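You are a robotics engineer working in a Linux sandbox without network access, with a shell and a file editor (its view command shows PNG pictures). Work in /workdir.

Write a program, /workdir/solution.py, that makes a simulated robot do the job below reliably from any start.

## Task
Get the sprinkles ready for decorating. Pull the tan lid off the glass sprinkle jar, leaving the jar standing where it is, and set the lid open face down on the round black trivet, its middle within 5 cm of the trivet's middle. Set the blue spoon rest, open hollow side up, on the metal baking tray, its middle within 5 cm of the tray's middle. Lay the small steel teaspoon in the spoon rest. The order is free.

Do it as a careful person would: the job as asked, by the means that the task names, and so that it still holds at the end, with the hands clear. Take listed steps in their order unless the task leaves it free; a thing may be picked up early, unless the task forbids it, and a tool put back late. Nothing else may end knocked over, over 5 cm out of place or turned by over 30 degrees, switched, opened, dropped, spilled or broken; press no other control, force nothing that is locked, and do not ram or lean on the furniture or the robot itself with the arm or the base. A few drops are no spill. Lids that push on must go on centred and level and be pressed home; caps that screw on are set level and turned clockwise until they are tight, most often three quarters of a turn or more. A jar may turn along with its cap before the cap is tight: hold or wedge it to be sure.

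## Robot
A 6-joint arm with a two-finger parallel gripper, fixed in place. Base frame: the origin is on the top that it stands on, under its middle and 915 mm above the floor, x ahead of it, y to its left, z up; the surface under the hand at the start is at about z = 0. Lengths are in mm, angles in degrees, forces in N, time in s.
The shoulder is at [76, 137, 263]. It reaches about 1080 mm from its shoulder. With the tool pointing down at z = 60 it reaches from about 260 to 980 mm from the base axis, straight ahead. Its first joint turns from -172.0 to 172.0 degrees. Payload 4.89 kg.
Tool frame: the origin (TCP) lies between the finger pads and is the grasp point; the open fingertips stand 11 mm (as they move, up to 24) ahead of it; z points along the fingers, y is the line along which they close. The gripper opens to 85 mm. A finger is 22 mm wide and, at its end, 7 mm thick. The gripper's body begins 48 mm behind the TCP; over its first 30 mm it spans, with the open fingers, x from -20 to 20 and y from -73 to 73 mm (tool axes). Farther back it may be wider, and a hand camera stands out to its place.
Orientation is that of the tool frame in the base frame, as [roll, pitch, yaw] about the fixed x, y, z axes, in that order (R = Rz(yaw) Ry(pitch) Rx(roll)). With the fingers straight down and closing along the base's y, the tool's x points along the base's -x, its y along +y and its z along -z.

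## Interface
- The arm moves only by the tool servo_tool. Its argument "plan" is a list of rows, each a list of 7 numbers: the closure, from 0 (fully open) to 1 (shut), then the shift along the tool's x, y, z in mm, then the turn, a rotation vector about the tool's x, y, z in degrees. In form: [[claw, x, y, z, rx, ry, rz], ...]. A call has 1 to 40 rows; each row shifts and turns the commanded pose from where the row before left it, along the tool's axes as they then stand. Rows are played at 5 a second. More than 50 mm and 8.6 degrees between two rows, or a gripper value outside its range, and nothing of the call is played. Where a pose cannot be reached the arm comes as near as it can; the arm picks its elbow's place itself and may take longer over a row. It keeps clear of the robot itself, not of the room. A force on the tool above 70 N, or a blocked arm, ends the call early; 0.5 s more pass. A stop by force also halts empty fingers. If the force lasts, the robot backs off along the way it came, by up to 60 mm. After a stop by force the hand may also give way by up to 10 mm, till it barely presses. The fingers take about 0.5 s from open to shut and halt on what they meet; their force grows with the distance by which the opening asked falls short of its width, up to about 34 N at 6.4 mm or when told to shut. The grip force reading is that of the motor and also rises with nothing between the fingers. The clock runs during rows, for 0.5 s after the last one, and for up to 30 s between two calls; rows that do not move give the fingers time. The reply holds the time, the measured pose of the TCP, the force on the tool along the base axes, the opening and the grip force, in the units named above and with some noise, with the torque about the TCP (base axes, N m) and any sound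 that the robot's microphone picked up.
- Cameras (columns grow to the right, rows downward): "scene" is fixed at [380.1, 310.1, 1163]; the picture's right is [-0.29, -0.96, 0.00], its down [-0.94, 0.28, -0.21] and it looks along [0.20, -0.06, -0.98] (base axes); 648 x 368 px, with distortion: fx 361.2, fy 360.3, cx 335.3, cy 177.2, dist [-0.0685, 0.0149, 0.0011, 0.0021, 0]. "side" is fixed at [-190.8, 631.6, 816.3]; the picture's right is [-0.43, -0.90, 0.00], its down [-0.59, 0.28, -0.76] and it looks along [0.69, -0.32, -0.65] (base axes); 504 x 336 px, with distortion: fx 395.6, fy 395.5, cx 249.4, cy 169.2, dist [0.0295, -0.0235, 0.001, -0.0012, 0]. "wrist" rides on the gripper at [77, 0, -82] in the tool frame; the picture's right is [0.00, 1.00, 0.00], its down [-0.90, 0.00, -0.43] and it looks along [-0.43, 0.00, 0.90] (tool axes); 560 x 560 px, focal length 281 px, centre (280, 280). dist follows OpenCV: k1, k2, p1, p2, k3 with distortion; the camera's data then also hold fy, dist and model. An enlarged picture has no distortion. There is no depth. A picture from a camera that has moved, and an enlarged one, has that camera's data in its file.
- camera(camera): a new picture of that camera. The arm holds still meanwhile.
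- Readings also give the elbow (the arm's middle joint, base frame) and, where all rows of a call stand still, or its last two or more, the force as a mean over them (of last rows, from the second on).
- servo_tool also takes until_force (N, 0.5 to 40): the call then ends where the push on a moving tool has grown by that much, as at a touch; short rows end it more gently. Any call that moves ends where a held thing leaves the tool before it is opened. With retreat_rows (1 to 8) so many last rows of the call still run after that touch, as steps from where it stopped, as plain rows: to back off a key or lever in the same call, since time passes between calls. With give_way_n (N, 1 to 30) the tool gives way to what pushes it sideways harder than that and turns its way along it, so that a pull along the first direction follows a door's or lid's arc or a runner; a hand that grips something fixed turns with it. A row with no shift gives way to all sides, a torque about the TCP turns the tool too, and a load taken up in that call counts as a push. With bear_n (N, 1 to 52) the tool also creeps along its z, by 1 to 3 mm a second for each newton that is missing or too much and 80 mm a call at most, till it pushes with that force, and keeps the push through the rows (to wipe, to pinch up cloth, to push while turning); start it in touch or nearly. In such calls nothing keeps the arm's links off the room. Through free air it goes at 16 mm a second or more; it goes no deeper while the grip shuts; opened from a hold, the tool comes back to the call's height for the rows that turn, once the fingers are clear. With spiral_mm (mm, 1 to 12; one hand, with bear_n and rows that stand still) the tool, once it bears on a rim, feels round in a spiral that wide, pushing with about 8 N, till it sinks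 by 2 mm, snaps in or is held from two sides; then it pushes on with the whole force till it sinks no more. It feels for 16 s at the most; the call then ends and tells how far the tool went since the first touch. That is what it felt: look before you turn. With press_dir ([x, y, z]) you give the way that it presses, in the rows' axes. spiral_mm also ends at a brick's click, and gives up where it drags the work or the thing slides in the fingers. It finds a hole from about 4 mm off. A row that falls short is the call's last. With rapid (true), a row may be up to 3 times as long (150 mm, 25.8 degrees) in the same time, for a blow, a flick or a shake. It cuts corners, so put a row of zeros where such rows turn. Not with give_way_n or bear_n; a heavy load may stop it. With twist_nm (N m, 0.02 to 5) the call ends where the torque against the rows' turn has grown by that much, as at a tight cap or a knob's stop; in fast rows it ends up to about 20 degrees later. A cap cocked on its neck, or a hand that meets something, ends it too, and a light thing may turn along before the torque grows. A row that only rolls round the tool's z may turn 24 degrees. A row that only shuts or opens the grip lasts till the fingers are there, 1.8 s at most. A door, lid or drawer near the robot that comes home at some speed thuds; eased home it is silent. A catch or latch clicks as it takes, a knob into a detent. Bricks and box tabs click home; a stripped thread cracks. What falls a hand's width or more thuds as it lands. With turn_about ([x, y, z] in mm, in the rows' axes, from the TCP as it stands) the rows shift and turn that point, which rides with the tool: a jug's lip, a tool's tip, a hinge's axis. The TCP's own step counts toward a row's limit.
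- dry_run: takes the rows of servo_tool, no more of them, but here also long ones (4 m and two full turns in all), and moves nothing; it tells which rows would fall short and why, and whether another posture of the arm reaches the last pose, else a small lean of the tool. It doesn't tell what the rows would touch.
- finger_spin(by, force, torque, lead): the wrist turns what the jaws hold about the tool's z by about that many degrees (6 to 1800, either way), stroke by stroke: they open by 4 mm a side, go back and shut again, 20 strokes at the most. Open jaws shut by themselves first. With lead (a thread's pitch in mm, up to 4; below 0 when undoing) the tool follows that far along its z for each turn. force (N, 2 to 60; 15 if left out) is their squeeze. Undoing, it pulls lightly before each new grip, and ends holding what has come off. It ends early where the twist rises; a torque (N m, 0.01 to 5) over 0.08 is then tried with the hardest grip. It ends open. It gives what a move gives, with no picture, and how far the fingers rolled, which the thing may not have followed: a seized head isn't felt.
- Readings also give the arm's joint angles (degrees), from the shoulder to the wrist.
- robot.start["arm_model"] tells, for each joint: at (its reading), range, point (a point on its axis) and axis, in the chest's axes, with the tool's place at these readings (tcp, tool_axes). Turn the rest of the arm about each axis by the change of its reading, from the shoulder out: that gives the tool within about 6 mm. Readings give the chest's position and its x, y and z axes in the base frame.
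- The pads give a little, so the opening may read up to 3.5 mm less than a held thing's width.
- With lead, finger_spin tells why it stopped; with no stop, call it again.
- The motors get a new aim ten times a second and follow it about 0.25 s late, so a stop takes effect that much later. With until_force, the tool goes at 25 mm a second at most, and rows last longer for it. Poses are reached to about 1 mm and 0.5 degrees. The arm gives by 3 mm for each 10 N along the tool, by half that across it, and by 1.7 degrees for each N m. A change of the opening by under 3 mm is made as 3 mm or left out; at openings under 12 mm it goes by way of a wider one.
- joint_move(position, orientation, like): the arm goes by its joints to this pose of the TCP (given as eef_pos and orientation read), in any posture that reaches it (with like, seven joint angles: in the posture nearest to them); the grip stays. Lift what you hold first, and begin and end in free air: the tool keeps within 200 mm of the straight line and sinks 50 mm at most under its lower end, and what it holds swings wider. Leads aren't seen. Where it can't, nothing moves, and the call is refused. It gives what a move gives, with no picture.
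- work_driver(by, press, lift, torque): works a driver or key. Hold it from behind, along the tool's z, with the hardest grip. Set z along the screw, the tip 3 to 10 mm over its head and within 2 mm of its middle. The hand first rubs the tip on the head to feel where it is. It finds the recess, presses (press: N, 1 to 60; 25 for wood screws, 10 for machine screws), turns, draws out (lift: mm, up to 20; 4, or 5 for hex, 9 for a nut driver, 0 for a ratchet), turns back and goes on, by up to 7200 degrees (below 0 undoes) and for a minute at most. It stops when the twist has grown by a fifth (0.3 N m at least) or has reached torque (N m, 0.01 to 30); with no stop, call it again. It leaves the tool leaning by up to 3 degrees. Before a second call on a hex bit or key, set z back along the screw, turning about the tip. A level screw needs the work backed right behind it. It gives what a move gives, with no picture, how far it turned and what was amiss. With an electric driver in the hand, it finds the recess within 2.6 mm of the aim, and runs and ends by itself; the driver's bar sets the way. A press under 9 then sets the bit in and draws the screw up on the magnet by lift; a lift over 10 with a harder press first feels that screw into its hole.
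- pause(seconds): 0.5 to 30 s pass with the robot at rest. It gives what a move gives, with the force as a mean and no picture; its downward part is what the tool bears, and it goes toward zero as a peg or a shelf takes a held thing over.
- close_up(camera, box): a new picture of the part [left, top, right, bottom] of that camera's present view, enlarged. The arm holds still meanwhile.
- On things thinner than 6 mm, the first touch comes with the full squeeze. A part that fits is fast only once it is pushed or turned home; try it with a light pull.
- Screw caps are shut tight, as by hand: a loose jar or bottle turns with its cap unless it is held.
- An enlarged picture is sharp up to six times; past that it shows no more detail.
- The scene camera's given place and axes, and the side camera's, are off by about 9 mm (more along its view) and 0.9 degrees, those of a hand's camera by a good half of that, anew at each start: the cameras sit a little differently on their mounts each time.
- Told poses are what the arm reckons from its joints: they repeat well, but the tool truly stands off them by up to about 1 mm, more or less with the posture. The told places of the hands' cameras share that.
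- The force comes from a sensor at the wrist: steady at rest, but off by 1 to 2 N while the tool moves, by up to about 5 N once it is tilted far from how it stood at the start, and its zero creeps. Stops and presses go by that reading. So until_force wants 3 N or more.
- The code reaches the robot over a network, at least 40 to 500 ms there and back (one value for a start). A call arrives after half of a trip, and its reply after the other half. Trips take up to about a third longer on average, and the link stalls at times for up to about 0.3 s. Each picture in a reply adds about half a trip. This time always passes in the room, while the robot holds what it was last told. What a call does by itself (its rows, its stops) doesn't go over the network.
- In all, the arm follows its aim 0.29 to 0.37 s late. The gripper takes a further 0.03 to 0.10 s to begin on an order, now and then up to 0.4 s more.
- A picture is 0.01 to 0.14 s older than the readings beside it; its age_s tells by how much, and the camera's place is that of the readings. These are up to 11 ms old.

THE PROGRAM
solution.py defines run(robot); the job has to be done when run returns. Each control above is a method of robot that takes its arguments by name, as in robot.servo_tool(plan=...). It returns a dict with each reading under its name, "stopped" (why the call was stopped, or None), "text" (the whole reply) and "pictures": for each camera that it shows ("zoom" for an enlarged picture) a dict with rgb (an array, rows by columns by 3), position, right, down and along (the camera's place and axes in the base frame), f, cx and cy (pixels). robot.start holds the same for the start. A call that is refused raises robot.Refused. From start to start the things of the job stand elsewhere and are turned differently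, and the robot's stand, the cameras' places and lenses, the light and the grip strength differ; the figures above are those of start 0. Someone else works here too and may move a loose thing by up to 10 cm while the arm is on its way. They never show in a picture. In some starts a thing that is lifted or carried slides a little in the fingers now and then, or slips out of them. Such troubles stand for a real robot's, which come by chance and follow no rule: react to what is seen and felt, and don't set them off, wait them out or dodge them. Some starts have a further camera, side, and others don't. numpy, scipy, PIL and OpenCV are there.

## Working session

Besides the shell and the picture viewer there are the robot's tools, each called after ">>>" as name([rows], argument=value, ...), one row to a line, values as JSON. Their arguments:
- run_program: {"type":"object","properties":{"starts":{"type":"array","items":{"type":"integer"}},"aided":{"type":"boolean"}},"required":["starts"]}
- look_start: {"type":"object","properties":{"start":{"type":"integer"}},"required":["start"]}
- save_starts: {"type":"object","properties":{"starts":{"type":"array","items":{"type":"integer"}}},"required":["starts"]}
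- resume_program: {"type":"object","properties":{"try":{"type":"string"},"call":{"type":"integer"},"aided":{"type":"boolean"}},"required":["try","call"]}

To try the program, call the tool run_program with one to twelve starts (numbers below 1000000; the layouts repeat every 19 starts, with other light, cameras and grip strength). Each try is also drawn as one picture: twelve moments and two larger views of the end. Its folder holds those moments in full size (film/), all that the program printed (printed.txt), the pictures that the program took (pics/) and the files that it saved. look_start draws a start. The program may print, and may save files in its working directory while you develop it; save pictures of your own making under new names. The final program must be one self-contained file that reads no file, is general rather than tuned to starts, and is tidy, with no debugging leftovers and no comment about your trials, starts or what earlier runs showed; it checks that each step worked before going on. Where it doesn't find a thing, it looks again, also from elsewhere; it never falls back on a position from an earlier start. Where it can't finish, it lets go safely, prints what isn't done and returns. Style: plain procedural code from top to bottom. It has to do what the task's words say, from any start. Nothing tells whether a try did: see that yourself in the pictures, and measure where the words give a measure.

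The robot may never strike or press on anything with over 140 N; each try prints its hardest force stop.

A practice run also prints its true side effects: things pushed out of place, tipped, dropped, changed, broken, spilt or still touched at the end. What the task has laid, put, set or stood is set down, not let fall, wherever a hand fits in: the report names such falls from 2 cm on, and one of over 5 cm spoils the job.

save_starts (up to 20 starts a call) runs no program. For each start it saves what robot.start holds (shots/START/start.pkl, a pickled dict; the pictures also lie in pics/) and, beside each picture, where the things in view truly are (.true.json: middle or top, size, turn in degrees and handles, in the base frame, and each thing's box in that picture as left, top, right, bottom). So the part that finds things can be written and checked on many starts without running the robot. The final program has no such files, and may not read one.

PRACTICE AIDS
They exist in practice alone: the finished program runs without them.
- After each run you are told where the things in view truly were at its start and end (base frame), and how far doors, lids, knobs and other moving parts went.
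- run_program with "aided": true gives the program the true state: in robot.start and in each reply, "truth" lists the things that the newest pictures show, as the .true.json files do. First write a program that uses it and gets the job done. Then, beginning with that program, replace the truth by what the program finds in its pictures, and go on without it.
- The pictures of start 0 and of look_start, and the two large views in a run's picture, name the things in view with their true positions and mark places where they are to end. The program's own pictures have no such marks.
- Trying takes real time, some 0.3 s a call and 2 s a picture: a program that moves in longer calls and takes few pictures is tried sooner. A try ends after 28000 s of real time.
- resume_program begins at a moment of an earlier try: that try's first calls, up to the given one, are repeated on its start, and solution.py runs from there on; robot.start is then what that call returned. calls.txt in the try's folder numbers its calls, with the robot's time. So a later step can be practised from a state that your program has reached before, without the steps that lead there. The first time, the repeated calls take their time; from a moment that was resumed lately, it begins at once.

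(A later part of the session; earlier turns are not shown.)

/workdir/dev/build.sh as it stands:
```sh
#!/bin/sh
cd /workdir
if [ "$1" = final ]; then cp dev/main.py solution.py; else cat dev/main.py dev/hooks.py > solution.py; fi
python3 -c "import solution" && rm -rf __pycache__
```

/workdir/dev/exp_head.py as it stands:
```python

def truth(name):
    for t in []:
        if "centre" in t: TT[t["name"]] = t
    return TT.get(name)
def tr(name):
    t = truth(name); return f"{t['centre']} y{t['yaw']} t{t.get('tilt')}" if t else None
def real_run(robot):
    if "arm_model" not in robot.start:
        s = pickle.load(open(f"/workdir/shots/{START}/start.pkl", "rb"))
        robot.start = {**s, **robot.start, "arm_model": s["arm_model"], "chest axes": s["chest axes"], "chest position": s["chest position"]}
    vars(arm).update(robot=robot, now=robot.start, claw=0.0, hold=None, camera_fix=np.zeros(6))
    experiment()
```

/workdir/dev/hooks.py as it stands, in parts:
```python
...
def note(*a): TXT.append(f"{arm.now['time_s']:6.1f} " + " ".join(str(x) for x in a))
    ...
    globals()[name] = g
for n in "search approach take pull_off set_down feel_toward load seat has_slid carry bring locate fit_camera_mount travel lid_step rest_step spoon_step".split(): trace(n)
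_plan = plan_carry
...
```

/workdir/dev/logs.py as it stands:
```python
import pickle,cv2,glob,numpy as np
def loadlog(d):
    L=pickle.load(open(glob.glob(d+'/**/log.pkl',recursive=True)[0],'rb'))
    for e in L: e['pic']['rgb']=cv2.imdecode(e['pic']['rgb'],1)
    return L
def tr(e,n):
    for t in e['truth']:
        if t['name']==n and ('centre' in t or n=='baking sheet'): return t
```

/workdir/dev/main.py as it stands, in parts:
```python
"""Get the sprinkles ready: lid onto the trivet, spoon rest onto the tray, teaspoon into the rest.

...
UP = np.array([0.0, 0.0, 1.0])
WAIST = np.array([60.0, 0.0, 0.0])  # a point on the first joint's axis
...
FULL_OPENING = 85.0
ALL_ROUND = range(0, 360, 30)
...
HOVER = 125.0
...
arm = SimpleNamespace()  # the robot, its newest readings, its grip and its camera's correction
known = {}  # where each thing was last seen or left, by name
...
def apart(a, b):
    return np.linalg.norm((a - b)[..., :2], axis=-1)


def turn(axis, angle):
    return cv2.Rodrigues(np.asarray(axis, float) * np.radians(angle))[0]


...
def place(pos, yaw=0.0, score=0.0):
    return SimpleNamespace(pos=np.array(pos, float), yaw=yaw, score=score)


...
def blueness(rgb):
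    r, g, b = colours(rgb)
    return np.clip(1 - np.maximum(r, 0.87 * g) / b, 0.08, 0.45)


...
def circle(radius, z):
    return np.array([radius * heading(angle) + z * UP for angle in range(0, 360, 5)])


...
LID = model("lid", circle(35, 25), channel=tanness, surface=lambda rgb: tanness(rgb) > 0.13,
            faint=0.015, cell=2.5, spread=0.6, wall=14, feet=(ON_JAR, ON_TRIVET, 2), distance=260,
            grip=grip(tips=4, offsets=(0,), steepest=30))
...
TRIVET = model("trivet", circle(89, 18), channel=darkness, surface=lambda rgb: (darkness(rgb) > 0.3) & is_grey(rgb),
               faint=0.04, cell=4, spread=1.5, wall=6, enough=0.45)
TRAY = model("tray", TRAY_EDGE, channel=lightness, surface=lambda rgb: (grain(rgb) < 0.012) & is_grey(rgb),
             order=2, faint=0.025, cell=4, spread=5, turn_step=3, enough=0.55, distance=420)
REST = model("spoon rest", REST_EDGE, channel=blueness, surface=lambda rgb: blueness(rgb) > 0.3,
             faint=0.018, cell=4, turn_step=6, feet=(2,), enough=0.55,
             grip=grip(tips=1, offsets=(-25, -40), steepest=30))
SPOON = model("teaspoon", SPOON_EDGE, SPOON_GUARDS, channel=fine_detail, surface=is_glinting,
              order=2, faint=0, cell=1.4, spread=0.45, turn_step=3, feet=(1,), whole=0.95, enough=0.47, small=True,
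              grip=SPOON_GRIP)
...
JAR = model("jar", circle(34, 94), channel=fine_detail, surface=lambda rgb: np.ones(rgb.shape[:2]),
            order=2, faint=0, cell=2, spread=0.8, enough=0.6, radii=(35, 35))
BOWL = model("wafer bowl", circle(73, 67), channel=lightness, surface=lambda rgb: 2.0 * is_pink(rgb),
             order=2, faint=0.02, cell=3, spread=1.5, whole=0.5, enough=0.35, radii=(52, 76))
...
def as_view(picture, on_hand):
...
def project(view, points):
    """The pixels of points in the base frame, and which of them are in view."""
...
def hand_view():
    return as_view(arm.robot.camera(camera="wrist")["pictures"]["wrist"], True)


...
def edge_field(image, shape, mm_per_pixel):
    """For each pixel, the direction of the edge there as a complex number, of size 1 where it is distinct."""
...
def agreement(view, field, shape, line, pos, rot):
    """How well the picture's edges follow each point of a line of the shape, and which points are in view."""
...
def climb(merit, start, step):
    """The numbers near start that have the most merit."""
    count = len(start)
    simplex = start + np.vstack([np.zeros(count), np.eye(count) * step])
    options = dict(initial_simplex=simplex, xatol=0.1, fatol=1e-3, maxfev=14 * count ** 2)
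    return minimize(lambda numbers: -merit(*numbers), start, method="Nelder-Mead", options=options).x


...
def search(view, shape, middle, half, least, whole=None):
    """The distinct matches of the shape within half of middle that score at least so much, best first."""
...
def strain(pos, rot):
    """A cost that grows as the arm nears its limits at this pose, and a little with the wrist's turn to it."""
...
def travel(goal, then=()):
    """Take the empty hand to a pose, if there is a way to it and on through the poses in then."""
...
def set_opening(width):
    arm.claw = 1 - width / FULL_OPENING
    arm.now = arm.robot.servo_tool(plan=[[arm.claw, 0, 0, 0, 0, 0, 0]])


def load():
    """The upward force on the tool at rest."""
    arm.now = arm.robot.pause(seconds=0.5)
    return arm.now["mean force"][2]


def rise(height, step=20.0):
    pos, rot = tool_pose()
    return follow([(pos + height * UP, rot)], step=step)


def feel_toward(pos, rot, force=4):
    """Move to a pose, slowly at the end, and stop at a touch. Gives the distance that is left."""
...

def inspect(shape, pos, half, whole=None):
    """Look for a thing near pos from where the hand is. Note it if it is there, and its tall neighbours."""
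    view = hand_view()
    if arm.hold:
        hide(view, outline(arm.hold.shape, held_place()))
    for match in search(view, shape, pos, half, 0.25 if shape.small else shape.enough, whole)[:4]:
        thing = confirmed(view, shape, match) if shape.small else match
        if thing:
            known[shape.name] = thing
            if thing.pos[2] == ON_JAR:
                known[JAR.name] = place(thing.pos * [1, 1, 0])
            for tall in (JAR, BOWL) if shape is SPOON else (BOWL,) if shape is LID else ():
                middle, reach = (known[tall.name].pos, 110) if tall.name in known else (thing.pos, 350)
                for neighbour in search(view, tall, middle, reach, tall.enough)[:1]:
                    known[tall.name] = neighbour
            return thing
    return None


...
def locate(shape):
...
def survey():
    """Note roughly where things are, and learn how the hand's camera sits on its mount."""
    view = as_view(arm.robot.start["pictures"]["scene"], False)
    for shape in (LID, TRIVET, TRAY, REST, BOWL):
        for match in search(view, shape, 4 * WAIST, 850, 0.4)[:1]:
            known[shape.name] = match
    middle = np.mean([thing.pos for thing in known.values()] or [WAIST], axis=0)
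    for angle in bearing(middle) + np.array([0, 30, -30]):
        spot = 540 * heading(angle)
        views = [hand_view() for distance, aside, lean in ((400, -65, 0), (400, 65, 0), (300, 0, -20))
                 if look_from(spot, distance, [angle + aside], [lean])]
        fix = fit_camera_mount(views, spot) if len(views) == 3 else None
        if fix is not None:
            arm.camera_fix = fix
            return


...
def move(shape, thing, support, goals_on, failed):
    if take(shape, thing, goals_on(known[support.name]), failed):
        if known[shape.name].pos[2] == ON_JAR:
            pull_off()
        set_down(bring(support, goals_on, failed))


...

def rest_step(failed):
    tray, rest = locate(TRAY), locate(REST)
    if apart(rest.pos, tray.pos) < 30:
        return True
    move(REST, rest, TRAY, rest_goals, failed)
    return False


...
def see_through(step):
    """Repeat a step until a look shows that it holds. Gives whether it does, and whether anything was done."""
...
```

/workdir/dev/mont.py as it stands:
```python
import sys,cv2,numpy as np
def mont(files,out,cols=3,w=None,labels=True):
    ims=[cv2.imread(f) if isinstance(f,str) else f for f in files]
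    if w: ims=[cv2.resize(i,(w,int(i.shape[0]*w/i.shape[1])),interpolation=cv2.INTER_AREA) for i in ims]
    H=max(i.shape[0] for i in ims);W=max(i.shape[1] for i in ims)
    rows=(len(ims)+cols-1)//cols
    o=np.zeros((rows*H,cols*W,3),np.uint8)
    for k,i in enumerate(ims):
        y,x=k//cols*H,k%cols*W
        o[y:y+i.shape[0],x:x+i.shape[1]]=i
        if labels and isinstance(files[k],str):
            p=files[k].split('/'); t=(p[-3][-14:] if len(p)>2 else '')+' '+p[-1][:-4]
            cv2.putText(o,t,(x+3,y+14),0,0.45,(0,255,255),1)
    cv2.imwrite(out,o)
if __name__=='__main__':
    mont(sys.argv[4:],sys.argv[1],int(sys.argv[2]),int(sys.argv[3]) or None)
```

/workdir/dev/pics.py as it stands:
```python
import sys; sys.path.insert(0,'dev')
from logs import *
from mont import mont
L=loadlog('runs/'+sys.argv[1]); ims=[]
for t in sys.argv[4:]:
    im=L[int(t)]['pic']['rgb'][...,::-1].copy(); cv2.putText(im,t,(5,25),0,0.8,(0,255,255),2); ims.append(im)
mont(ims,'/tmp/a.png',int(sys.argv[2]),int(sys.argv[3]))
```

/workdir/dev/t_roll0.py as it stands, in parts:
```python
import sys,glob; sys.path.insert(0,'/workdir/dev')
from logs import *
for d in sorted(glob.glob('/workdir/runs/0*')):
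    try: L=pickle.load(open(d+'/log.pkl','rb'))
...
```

```bash
cd /workdir; cat > dev/t_roll.py <<'E'
import sys,glob; sys.path.insert(0,'/workdir/dev')
from logs import *
import main as m
np.set_printoptions(precision=2,suppress=True,linewidth=200)
def rollfit(view,thing):
    sh=m.REST
    field=m.edge_field(sh.channel(view.rgb),sh,np.linalg.norm(thing.pos-view.position)/view.focal[0])
    piv=np.array([0,0,18.])
    def merit(x,y,tw,roll,z=0):
        rot=m.turn(m.UP,thing.yaw+tw/2)@m.turn([1,0,0],roll)
        return m.agreement(view,field,sh,sh.rim,thing.pos+[x,y,z]+piv-rot@piv,rot)[0].mean()
    out=[]
    for roll in (-16,0,16):
        f=lambda x,y,t: merit(x,y,t,roll)
        out.append(f(*m.climb(f,np.zeros(3),2)))
    best=max((m.climb(lambda x,y,t,r,z: merit(x,y,t,4*r,z),np.array([0,0,0,r,0.]),2) for r in (-4,0,4)),key=lambda p:merit(p[0],p[1],p[2],4*p[3],p[4]))
    return np.array(out),4*best[3],best[4]
for d in sys.argv[1:]:
    L=loadlog('/workdir/runs/'+d)
    for i,e in enumerate(L[:80]):
        t=e.get('truth') and tr(e,'spoon rest')
        if not t or e['cam']!='wrist' or e.get('hold') or e['pic']['f']>300: continue
        m.arm.camera_fix=e.get('fix',np.zeros(6)); m.arm.now=e['now']
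        v=m.as_view(e['pic'],True)
        c=np.array(t['centre'])
        dist=np.linalg.norm(c-v.position)
        if m.apart(c,v.position)>260: continue
        r=m.search(v,m.REST,c*[1,1,0],30,0.55)
        if r:
            o,ro,z=rollfit(v,r[0]); w=(v.position-c)@m.turn(m.UP,r[0].yaw)
            print(d[-8:],i,'tilt',t['tilt'],'cam',w.round(),f's{r[0].score:.2f}',o,f'roll {ro:.0f} z {z:.1f}')
E
python3 dev/t_roll.py 033_start194 031_start16 032_start9 033_start190 033_start193
```

```text
start194 19 tilt 0 cam [-19. -57. 279.] s0.93 [0.65 0.94 0.94] roll 10 z -3.3
start194 20 tilt 0 cam [ 54.  -2. 212.] s0.90 [0.88 0.92 0.91] roll 5 z -3.6
start194 21 tilt 0 cam [54. -4. 88.] s0.62 [0.36 0.47 0.49] roll 10 z -4.2
start194 24 tilt 16 cam [ 67.  -9. 277.] s0.93 [0.93 0.94 0.92] roll -4 z -3.6
start194 25 tilt 16 cam [ 54.  -4. 213.] s0.88 [0.9  0.9  0.88] roll -4 z -3.6
start194 34 tilt 16 cam [ 90.  -9. 389.] s0.96 [0.95 0.96 0.95] roll -6 z 1.5
start194 35 tilt 16 cam [ 65.  -6. 277.] s0.95 [0.94 0.96 0.93] roll -6 z 0.5
start194 36 tilt 16 cam [ 64.  -6. 275.] s0.95 [0.94 0.96 0.93] roll -5 z 0.4
start194 37 tilt 16 cam [ 64.  -6. 275.] s0.95 [0.94 0.96 0.93] roll -5 z 0.3
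start194 50 tilt 16 cam [  58. -233.  273.] s0.93 [0.43 0.68 0.46] roll -4 z -1.9
start194 54 tilt 16 cam [-143. -165.  272.] s0.65 [0.33 0.52 0.38] roll -3 z -2.9
start194 65 tilt 16 cam [ 63.  29. 273.] s0.95 [0.95 0.95 0.75] roll -7 z 0.7
start194 66 tilt 16 cam [ 63.  29. 273.] s0.95 [0.95 0.95 0.75] roll -7 z 0.7
start194 70 tilt 16 cam [ 96.  29. 390.] s0.96 [0.96 0.96 0.88] roll -7 z 0.8
start194 71 tilt 16 cam [ 60.  26. 275.] s0.95 [0.95 0.95 0.76] roll -7 z 0.8
start194 72 tilt 16 cam [ 60.  26. 275.] s0.95 [0.95 0.95 0.75] roll -7 z 0.8
start194 73 tilt 16 cam [ 60.  26. 275.] s0.95 [0.95 0.95 0.76] roll -7 z 0.8
_start16 17 tilt 0 cam [ -5.   9. 287.] s0.92 [0.93 0.93 0.93] roll 4 z -3.9
_start16 18 tilt 0 cam [ 49.  -2. 216.] s0.90 [0.89 0.92 0.9 ] roll 1 z -2.7
_start16 20 tilt 0 cam [-46.  23. 216.] s0.76 [0.55 0.56 0.53] roll 4 z -0.8
_start16 21 tilt 0 cam [ 51.  -4. 216.] s0.91 [0.87 0.92 0.9 ] roll 2 z -2.6
_start16 22 tilt 0 cam [49. -3. 90.] s0.75 [0.48 0.58 0.64] roll 5 z -3.3
_start16 26 tilt 16 cam [ 93.  38. 279.] s0.94 [0.95 0.95 0.74] roll -8 z -2.0
_start16 27 tilt 16 cam [ 49.  -2. 216.] s0.91 [0.91 0.92 0.9 ] roll -4 z -3.2
_start16 28 tilt 16 cam [50. -2. 90.] s0.69 [0.65 0.58 0.53] roll -7 z -2.9
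_start16 34 tilt 0 cam [ 78. -32. 393.] s0.96 [0.89 0.96 0.96] roll 6 z 1.0
_start16 35 tilt 0 cam [ 61.  -1. 275.] s0.95 [0.91 0.95 0.93] roll 6 z 1.6
_start16 36 tilt 0 cam [ 49.  -3. 212.] s0.93 [0.84 0.94 0.91] roll 6 z 1.8
_start16 37 tilt 0 cam [50. -5. 86.] s0.77 [0.35 0.6  0.54] roll 8 z 0.7
_start16 39 tilt 0 cam [ 72. -36. 393.] s0.96 [0.89 0.96 0.96] roll 7 z 1.1
_start16 40 tilt 0 cam [ 64.  -8. 275.] s0.95 [0.89 0.95 0.94] roll 6 z 1.6
_start16 41 tilt 0 cam [ 50.  -4. 211.] s0.93 [0.84 0.94 0.91] roll 6 z 1.5
_start16 42 tilt 0 cam [50. -5. 86.] s0.79 [0.36 0.6  0.54] roll 5 z 0.9
_start16 46 tilt 0 cam [ 85.  10. 393.] s0.96 [0.95 0.96 0.95] roll 7 z 1.0
_start16 47 tilt 0 cam [ 59.   6. 279.] s0.94 [0.92 0.95 0.93] roll 8 z 2.0
_start16 48 tilt 0 cam [ 60.   6. 277.] s0.94 [0.92 0.95 0.93] roll 7 z 1.7
_start16 49 tilt 0 cam [ 60.   6. 277.] s0.94 [0.92 0.95 0.93] roll 7 z 1.6
_start16 50 tilt 0 cam [-132. -200.  282.] s0.66 [0.34 0.5  0.53] roll 13 z -3.0
_start16 53 tilt 0 cam [-55. -96. 275.] s0.92 [0.51 0.93 0.95] roll 10 z 0.2
_start16 63 tilt 0 cam [ -1.  -3. 282.] s0.95 [0.92 0.95 0.94] roll 8 z 1.1
_start16 64 tilt 0 cam [ -1.  -3. 282.] s0.95 [0.92 0.95 0.94] roll 7 z 1.0
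_start16 68 tilt 0 cam [ 86.  12. 393.] s0.96 [0.95 0.96 0.95] roll 6 z 1.1
_start16 69 tilt 0 cam [ 59.   5. 277.] s0.94 [0.92 0.95 0.93] roll 8 z 1.9
_start16 70 tilt 0 cam [ -2.  -4. 283.] s0.95 [0.91 0.95 0.94] roll 8 z 1.1
_start16 71 tilt 0 cam [ -2.  -4. 283.] s0.95 [0.91 0.95 0.94] roll 8 z 1.2
2_start9 25 tilt 0 cam [ 35. -35. 276.] s0.91 [0.72 0.93 0.92] roll 7 z -3.9
2_start9 26 tilt 0 cam [ 51.  -0. 211.] s0.88 [0.87 0.9  0.9 ] roll 3 z -4.0
2_start9 28 tilt 16 cam [ 61.  85. 275.] s0.91 [0.93 0.92 0.56] roll -15 z -3.4
2_start9 29 tilt 16 cam [ 13.   2. 224.] s0.87 [0.88 0.89 0.85] roll -3 z -3.7
2_start9 33 tilt 0 cam [ 67. -10. 274.] s0.92 [0.88 0.93 0.92] roll 5 z -3.8
2_start9 34 tilt 0 cam [ 12.   1. 223.] s0.87 [0.87 0.89 0.89] roll 3 z -4.4
2_start9 42 tilt 0 cam [ 81. -28. 389.] s0.96 [0.87 0.96 0.95] roll 6 z -0.4
2_start9 43 tilt 0 cam [ 57. -20. 274.] s0.94 [0.79 0.95 0.94] roll 6 z -0.6
2_start9 44 tilt 0 cam [ 58. -20. 273.] s0.94 [0.77 0.95 0.94] roll 6 z -0.2
2_start9 45 tilt 0 cam [ 58. -20. 273.] s0.94 [0.77 0.95 0.94] roll 5 z -0.3
2_start9 57 tilt 0 cam [ 61.  15. 273.] s0.95 [0.94 0.95 0.92] roll 3 z -1.7
2_start9 58 tilt 0 cam [ 61.  15. 273.] s0.95 [0.94 0.95 0.92] roll 2 z -1.7
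2_start9 62 tilt 0 cam [ 80.  18. 390.] s0.96 [0.95 0.96 0.95] roll 3 z -2.1
2_start9 63 tilt 0 cam [ 61.  12. 273.] s0.95 [0.94 0.95 0.92] roll 3 z -1.6
2_start9 64 tilt 0 cam [ 60.  11. 273.] s0.95 [0.94 0.95 0.92] roll 4 z -1.5
2_start9 65 tilt 0 cam [ 60.  11. 273.] s0.95 [0.94 0.95 0.92] roll 3 z -1.6
start190 18 tilt 0 cam [-45. -44. 281.] s0.94 [0.71 0.94 0.94] roll 8 z -2.4
start190 19 tilt 0 cam [ 55.  -4. 215.] s0.91 [0.88 0.92 0.91] roll 4 z -2.8
start190 20 tilt 0 cam [55. -4. 90.] s0.68 [0.41 0.53 0.6 ] roll 8 z -2.4
start190 28 tilt 0 cam [ 91.  -9. 392.] s0.96 [0.94 0.96 0.96] roll 7 z -1.0
start190 29 tilt 0 cam [ 65.  -7. 278.] s0.95 [0.9  0.95 0.94] roll 8 z 0.6
start190 30 tilt 0 cam [ 67.  -8. 276.] s0.95 [0.89 0.95 0.94] roll 7 z 0.7
start190 31 tilt 0 cam [ 67.  -8. 276.] s0.95 [0.89 0.95 0.94] roll 7 z 0.8
start190 38 tilt 0 cam [ 66.  -4. 277.] s0.94 [0.91 0.95 0.94] roll 9 z 0.8
start190 39 tilt 0 cam [ 66.  -4. 277.] s0.94 [0.91 0.95 0.94] roll 8 z 0.8
start190 43 tilt 0 cam [ 90. -14. 391.] s0.96 [0.94 0.96 0.96] roll 8 z -0.9
start190 44 tilt 0 cam [ 67.  -6. 276.] s0.95 [0.9  0.95 0.94] roll 8 z 0.6
start190 45 tilt 0 cam [ 66.  -7. 277.] s0.95 [0.9  0.95 0.94] roll 8 z 0.8
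start190 46 tilt 0 cam [ 66.  -7. 277.] s0.95 [0.9  0.95 0.94] roll 8 z 0.7
start193 15 tilt 0 cam [-56. -26. 278.] s0.92 [0.83 0.93 0.93] roll 6 z -4.1
start193 16 tilt 0 cam [ 53.   4. 210.] s0.87 [0.88 0.89 0.9 ] roll 4 z -4.0
start193 24 tilt 0 cam [ 91.   3. 387.] s0.95 [0.95 0.96 0.95] roll 7 z -2.0
start193 25 tilt 0 cam [ 64.   5. 273.] s0.94 [0.93 0.95 0.94] roll 7 z -0.6
start193 26 tilt 0 cam [ 66.   6. 272.] s0.94 [0.93 0.95 0.94] roll 7 z -0.6
start193 27 tilt 0 cam [ 66.   5. 272.] s0.94 [0.93 0.95 0.94] roll 7 z -0.7
start193 39 tilt 0 cam [ 66.   6. 271.] s0.94 [0.93 0.95 0.94] roll 8 z -0.6
start193 40 tilt 0 cam [ 66.   6. 271.] s0.94 [0.93 0.95 0.94] roll 8 z -0.6
start193 44 tilt 0 cam [ 97.   3. 387.] s0.95 [0.95 0.96 0.95] roll 7 z -1.9
start193 45 tilt 0 cam [ 66.   6. 272.] s0.94 [0.93 0.95 0.94] roll 7 z -0.7
start193 46 tilt 0 cam [ 66.   6. 272.] s0.94 [0.93 0.95 0.94] roll 7 z -0.9
start193 47 tilt 0 cam [ 66.   6. 272.] s0.94 [0.93 0.95 0.94] roll 7 z -1.0
```

```bash
cd /workdir; python3 dev/pics.py 033_start194 3 420 20 21 22 25 26 27 
```

```text
(no output)
```

```bash
cd /workdir; cat > dev/t_bowl2.py <<'E'
import sys,glob; sys.path.insert(0,'/workdir/dev')
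from logs import *
import main as m
from multiprocessing import Pool
np.set_printoptions(precision=0,suppress=True,linewidth=200)
def one(d):
    L=loadlog(d); out=[]; bowl=None
    for e in L:
        t=e.get('truth') and tr(e,'wafer bowl')
        if t and bowl is None: bowl=np.array(t['centre'])
    for i,e in enumerate(L):
        if e['cam']!='wrist' or e['pic']['f']>300 or e.get('hold') or not e.get('truth'): continue
        t=tr(e,'wafer bowl')
        if t: bowl=np.array(t['centre'])
        m.arm.camera_fix=e['fix']; m.arm.now=e['now']; v=m.as_view(e['pic'],True)
        if v.position[2]<170: continue
        for n in ('lid','teaspoon'):
            t=tr(e,n)
            if t and m.apart(np.array(t['centre']),v.position)<220:
                r=m.search(v,m.BOWL,np.array(t['centre'])*[1,1,0],350,0.25)[:1]
                if r: out.append((d[-8:],i,n,round(r[0].score,2),round(float(m.apart(r[0].pos,bowl)))))
                break
    return out
R=sum(Pool(4).map(one,sorted(glob.glob('/workdir/runs/03[1-3]*'))),[])
print(len(R)); print('good',np.percentile([r[3] for r in R if r[4]<12],[0,5,25,50])*100)
print([r for r in R if r[4]>=12])
E
python3 dev/t_bowl2.py; nproc; cat dev/exp.sh; tail -30 dev/e5.py
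```

```text
104
good [32. 40. 56. 77.]
[('_start13', 5, 'lid', 0.46, 12)]
2
#!/bin/sh
# exp.sh file : main + hooks + experiment (defines experiment())
cd /workdir
cat dev/main.py dev/hooks.py dev/exp_head.py "$1" > solution.py
python3 -c "import solution" && rm -rf __pycache__
ANGLE = 5.5
def experiment():
    arm.claw = 1.0
    base = load()
    pos, rot = aim = tool_pose()
    lid = np.array([*truth("lid")["centre"][:2], 85.0])
    across = rot[:, 1]
    out = []
    def show(tag):
        n = arm.now
        F = np.array(n["force"]); M = np.array(n["wrist_torque"]) - np.cross([0, 0, -0.023], F)
        out.append(f"{tag} z{n['eef_pos'][2]-pos[2]:.1f} p{F[2]:.1f} h{F @ across:.1f} M{M @ np.cross(UP, across):.2f} t{truth('lid')['tilt']}/{truth('sprinkle jar')['tilt']} {n.get('heard') or ''}")
        return "pop" in str(n.get("heard"))
    def rocked(a, press):
        side = np.sign(a)
        pivot = lid + 10 * UP + 35 * side * across
        tilt = turn(np.cross(UP, across), a)
        return pivot + tilt @ (pos - pivot) - press * UP, tilt @ rot
    try:
      for PRESS in (4, 6.5, 8, 9.5):
        for a in (ANGLE, -ANGLE):
            to = rocked(a, PRESS)
            follow([(pos - 2 * UP, rot), to], step=4, turn_step=2.1, start=aim); aim = to
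            if show(f"{a}:"): return
        up = pos + 5 * UP, rot
        follow([up], step=3, turn_step=2, start=aim); aim = up
        if show("raise"): return
        out.append("\n")
    finally:
        print(" | ".join(out)); print(tr("sprinkle jar"))
```

```bash
cd /workdir; cat > dev/t_map.py <<'E'
import sys,glob,json,pickle; sys.path.insert(0,'/workdir/dev')
from logs import *
import main as m
m.arm.camera_fix=np.zeros(6)
runs={}
for d in sorted(glob.glob('/workdir/runs/03[1-3]*')):
    runs[int(d.split('start')[1])%19]=d
cell=2.0; N=900
def kit(d):
    L=pickle.load(open(d+'/log.pkl','rb'))
    for e in L:
        t=e.get('truth') and tr(e,'wafer bowl')
        if t: return np.array(t['centre'])*[1,1,0], t
flats=[];marks=[]
for k,d in sorted(runs.items()):
    c,t=kit(d); yaw=[v for kk,v in t.items() if 'turn' in kk or kk=='yaw'][0]; R=m.turn(m.UP,yaw)
    st=pickle.load(open(f'/workdir/shots/{k}/start.pkl','rb')); v=m.as_view(st['pictures']['scene'],False)
    ticks=(np.arange(N)-N/2)*cell
    grid=np.stack([*np.meshgrid(ticks,-ticks),np.zeros((N,N))],-1)@R.T+c
    px,seen=m.project(v,grid); f=cv2.remap(v.rgb,px.astype(np.float32),None,cv2.INTER_LINEAR).astype(np.float32); f[~seen]=np.nan; flats.append(f)
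    tj=json.load(open(glob.glob(f'/workdir/shots/{k}/pics/*scene.true.json')[0])); tj=tj if isinstance(tj,list) else tj.get('things',tj)
    T={}
    for e in pickle.load(open(d+'/log.pkl','rb'))[::-1]:
        for t in e['truth'] or []:
            if 'centre' in t or 'top' in t: T[t['name']]=np.array(t.get('centre',t.get('top')))
    T['base']=np.zeros(3)
    marks.append({n:tuple(int(x) for x in (((p-c)@R)[:2]*[1,-1]/cell+N/2)) for n,p in T.items()})
im=np.nan_to_num(np.nanmedian(flats,0)).astype(np.uint8).copy()
for M in marks:
    for a,b,col in (('sprinkle jar','trivet',(255,128,0)),('spoon rest','baking sheet',(0,0,255)),('teaspoon','baking sheet',(0,160,0))):
        if a in M and b in M: cv2.line(im,M[a],M[b],col,1); cv2.circle(im,M[a],3,col,-1); cv2.circle(im,M[b],5,col,1)
    cv2.circle(im,M['base'],6,(255,0,0),-1)
cv2.imwrite('/tmp/a.png',im[...,::-1])
E
python3 dev/t_map.py 2>&1 | tail -5
```

```text
/workdir/dev/t_map.py:28: RuntimeWarning: All-NaN slice encountered
  im=np.nan_to_num(np.nanmedian(flats,0)).astype(np.uint8).copy()
```

View /tmp/a.png

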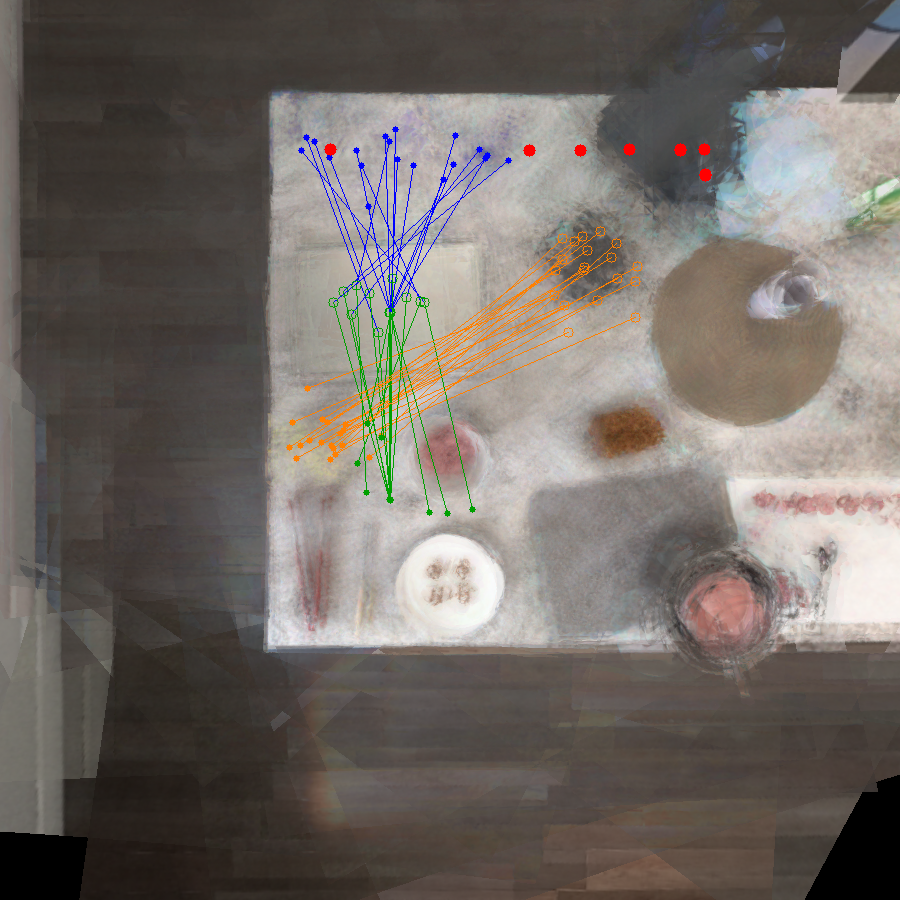

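```bash
cd /workdir; cp dev/main.py dev/main_v3.py; python3 - <<'E'
p='/workdir/dev/main.py'; s=open(p).read()
def rep(a,b):
    global s
    assert s.count(a)==1,(s.count(a),a); s=s.replace(a,b)
rep('''            for tall in (JAR, BOWL) if shape is SPOON else (BOWL,) if shape is LID else ():
                middle, reach = (known[tall.name].pos, 110) if tall.name in known else (thing.pos, 350)
                for neighbour in search(view, tall, middle, reach, tall.enough)[:1]:
                    known[tall.name] = neighbour
            return thing
''','''            if shape in (LID, SPOON):
                note(view, BOWL, thing.pos, 350)
            if shape is SPOON:
                note(view, JAR, *((known[JAR.name].pos, 110) if JAR.name in known else (thing.pos, 350)))
            return thing
'''.replace("shape in (LID, SPOON)","shape is LID or shape is SPOON").replace("note(","remember("))
rep('''def inspect(shape, pos, half, whole=None):''','''def remember(view, shape, middle, half, least=None):
    """Note the best match of a shape within half of middle, if there is one."""
    for match in search(view, shape, middle, half, least or shape.enough)[:1]:
        known[shape.name] = match


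def inspect(shape, pos, half, whole=None):''')
rep('''    for shape in (LID, TRIVET, TRAY, REST, BOWL):
        for match in search(view, shape, 4 * WAIST, 850, 0.4)[:1]:
            known[shape.name] = match
    middle = np.mean([thing.pos for thing in known.values()] or [WAIST], axis=0)
''','''    for shape in (LID, TRIVET, TRAY, REST):
        remember(view, shape, 4 * WAIST, 850, 0.4)
    middle = np.mean([thing.pos for thing in known.values()] or [WAIST], axis=0)
    remember(view, BOWL, middle, 550)
''')
rep('''def rest_step(failed):
    tray, rest = locate(TRAY), locate(REST)
    if apart(rest.pos, tray.pos) < 30:
        return True
    move(REST, rest, TRAY, rest_goals, failed)
    return False
''','''def roll_of(rest):
    """How far the spoon rest leans about its keel: a few degrees one way as it normally lies."""
    view, pivot = hand_view(), 18 * UP
    field = edge_field(blueness(view.rgb), REST, 1.0)

    def merit(x, y, z, twist, roll):
        rot = turn(UP, rest.yaw + twist / 2) @ turn([1, 0, 0], 4 * roll)
        return agreement(view, field, REST, REST.rim, rest.pos + [x, y, z] + pivot - rot @ pivot, rot)[0].mean()

    fits = [climb(merit, np.array([0, 0, 0, 0, roll], float), 2) for roll in (-2, 2)]
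    return 4 * max(fits, key=lambda fit: merit(*fit))[4]


def rock_back(rest):
    """Touch the raised rim of a spoon rest that has rolled over its keel, so that it settles as it lay."""
    pos = rest.pos + turn(UP, rest.yaw) @ [50, -44, 20 + 24]
    for rot in sorted((facing(yaw, 0) for yaw in ALL_ROUND), key=lambda rot: strain(pos, rot))[:4]:
        if travel((pos + HOVER * UP, rot), then=[(pos, rot)]):
            set_opening(0)
            feel_toward(pos, rot)
            rise(60)
            set_opening(FULL_OPENING / 2)
            return


def rest_step(failed):
    tray, rest = locate(TRAY), locate(REST)
    if apart(rest.pos, tray.pos) >= 30:
        move(REST, rest, TRAY, rest_goals, failed)
    elif roll_of(rest) < -1 and failed["rolled"] < 2:
        failed["rolled"] += 1
        rock_back(rest)
    else:
        return True
    return False
''')
open(p,'w').write(s)
h=open('/workdir/dev/hooks.py').read()
h=h.replace('"search approach','"search roll_of rock_back approach')
open('/workdir/dev/hooks.py','w').write(h)
E
dev/build.sh; cat dev/exp_head.py; awk '$0~/22[89]\.|23[0-9]\.|24[0-9]\./' runs/033_start194/calls.txt | cut -c1-120 | head -30
```

```text
def truth(name):
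    for t in []:
        if "centre" in t: TT[t["name"]] = t
    return TT.get(name)
def tr(name):
    t = truth(name); return f"{t['centre']} y{t['yaw']} t{t.get('tilt')}" if t else None
def real_run(robot):
    if "arm_model" not in robot.start:
        s = pickle.load(open(f"/workdir/shots/{START}/start.pkl", "rb"))
        robot.start = {**s, **robot.start, "arm_model": s["arm_model"], "chest axes": s["chest axes"], "chest position": s["chest position"]}
    vars(arm).update(robot=robot, now=robot.start, claw=0.0, hold=None, camera_fix=np.zeros(6))
    experiment()
135 228.5 s servo_tool
136 229.0 s camera
137 232.0 s servo_tool
138 234.0 s servo_tool
139 235.5 s servo_tool
140 237.3 s servo_tool
141 238.8 s servo_tool
142 239.4 s dry_run
143 241.8 s servo_tool
144 242.3 s camera
145 243.8 s dry_run
146 246.0 s servo_tool
147 246.5 s camera
148 247.7 s dry_run
149 249.2 s servo_tool
150 249.8 s camera
```

```bash
cd /workdir; python3 - <<'E'
import pickle
L=pickle.load(open('/workdir/runs/033_start194/log.pkl','rb'))
fix=L[30]['fix'].round(3).tolist()
open('/workdir/dev/e6.py','w').write(f'''START = 4
def experiment():
    arm.camera_fix = np.array({fix})
    arm.claw = 0.3
    known["tray"] = place([365, 66, 0], 123); known["spoon rest"] = place([364, 58, 2], 124)
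    print(see_through(rest_step), tr("spoon rest"))
''')
E
dev/exp.sh dev/e6.py
```

```text
(no output)
```

>>> resume_program(try="033_start194", call=141, aided=true)

```text
start 194: the program ran to its end; ended at 274 s after 21 calls; force stops 0; side effects: none; picture: runs/034_start194/film.png
truly, at the start (base frame, mm): sprinkle jar middle [766.0, 105.0, 47.0], turned -123.0 degrees; lid middle [766.0, 105.0, 97.0], turned -123.0 degrees; trivet top [12.0, 316.0, 19.0], turned -13.0 degrees; spoon rest middle [324.0, -322.0, 14.0], turned -118.0 degrees; baking sheet top [365.0, 66.0, 4.0], turned 123.0 degrees; teaspoon middle [588.0, 427.0, 7.0], turned -39.0 degrees
truly, at the end (base frame, mm): sprinkle jar middle [761.0, 110.0, 47.0], turned -122.0 degrees; lid middle [10.0, 316.0, 32.0], turned -47.0 degrees; trivet top [12.0, 316.0, 19.0], turned -13.0 degrees; spoon rest middle [367.0, 60.0, 18.0], turned 124.0 degrees; baking sheet top [365.0, 66.0, 4.0], turned 123.0 degrees; teaspoon middle [588.0, 427.0, 7.0], turned -39.0 degrees; baking tray middle [365.0, 66.0, 9.0], turned 123.0 degrees; wafer bowl middle [537.0, 311.0, 34.0], turned 135.0 degrees
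(True, True) [367.0, 60.0, 18.0] y124.0 t0
```

```bash
cd /workdir; grep -v "PIC\| travel" runs/034_start194/trace.txt | cut -c1-170; dev/build.sh
```

```text
 241.7   servo_tool n6 [359.5, 75.9, 329.3] [180.0, -0.1, 119.9] F[-0.1, -0.1, -0.3] M[0.01, -0.01, -0.02] w58.9 g0.0  
 241.7 search (view, tray, [365.0, 66.0, 0.0], 260) -> ([362.3, 76.0, 0.0] y122 s0.76) [0.7s]
 241.7 locate (tray) -> [362.3, 76.0, 0.0] y122 s0.76 [0.8s]
 245.9   servo_tool n5 [371.5, 45.3, 214.5] [-179.9, 0.3, 119.9] F[0.0, 0.6, -0.1] M[-0.09, 0.01, 0.0] w58.9 g0.1  
 245.9 search (view, spoon rest, [364.0, 58.0, 2.0], 260) -> ([363.6, 58.0, 2.0] y124 s0.95) [0.3s]
 245.9 locate (spoon rest) -> [363.6, 58.0, 2.0] y124 s0.95 [0.4s]
 245.9 roll_of ([363.6, 58.0, 2.0] y124 s0.95) -> -5.93 [0.1s]
 250.3   servo_tool n4 [371.5, 123.8, 170.5] [179.9, -0.1, 119.9] F[0.2, -0.2, 0.1] M[0.01, 0.02, 0.01] w58.9 g0.0  
 252.0   servo_tool n1 [371.4, 123.9, 170.5] [179.8, -0.1, 120.3] F[-0.12, 0.03, -0.05] M[-0.03, 0.01, 0.01] w0.0 g19.8  
 257.4   servo_tool n11 [371.6, 124.1, 64.7] [-179.7, 0.2, 119.8] F[0.2, 0.4, 0.0] M[-0.07, 0.03, 0.01] w0.0 g19.8  
 260.6   servo_tool n10 [371.4, 124.3, 45.5] [179.9, -0.2, 119.8] F[-0.3, 0.1, -0.1] M[-0.02, -0.05, 0.01] w0.0 g19.4  
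 260.6 feel_toward ([371.9, 124.1, 46.0], R) -> 0.72 [0.0s]
 262.4   servo_tool n3 [371.6, 124.1, 105.1] [179.9, -0.2, 119.8] F[-0.1, 0.1, -0.4] M[-0.02, -0.02, -0.02] w0.0 g19.9  
 263.9   servo_tool n1 [371.4, 124.1, 105.3] [179.9, -0.2, 119.8] F[-0.2, 0.01, -0.38] M[-0.03, -0.03, -0.02] w41.9 g0.1  
 263.9 rock_back ([363.6, 58.0, 2.0] y124 s0.95) -> None [0.0s]
 263.9 rest_step (Counter({'rolled': 1})) -> False [1.2s]
 267.1   servo_tool n7 [356.1, 85.7, 329.2] [-179.9, 0.1, 120.3] F[0.0, 0.1, -0.4] M[-0.03, 0.01, -0.02] w41.9 g0.0  
 267.1 search (view, tray, [362.3, 76.0, 0.0], 260) -> ([361.2, 75.5, 0.0] y122 s0.80) [0.6s]
 267.1 locate (tray) -> [361.2, 75.5, 0.0] y122 s0.80 [0.7s]
 271.4   servo_tool n6 [370.7, 46.5, 214.2] [179.9, 0.0, 119.8] F[0.3, 0.2, 0.1] M[-0.04, 0.06, -0.01] w41.9 g0.0  
 271.4 search (view, spoon rest, [363.6, 58.0, 2.0], 260) -> ([366.2, 59.7, 2.0] y124 s0.95) [0.3s]
 271.4 locate (spoon rest) -> [366.2, 59.7, 2.0] y124 s0.95 [0.4s]
 271.4 roll_of ([366.2, 59.7, 2.0] y124 s0.95) -> 6.05 [0.1s]
 271.4 rest_step (Counter({'rolled': 1})) -> True [1.1s]
```

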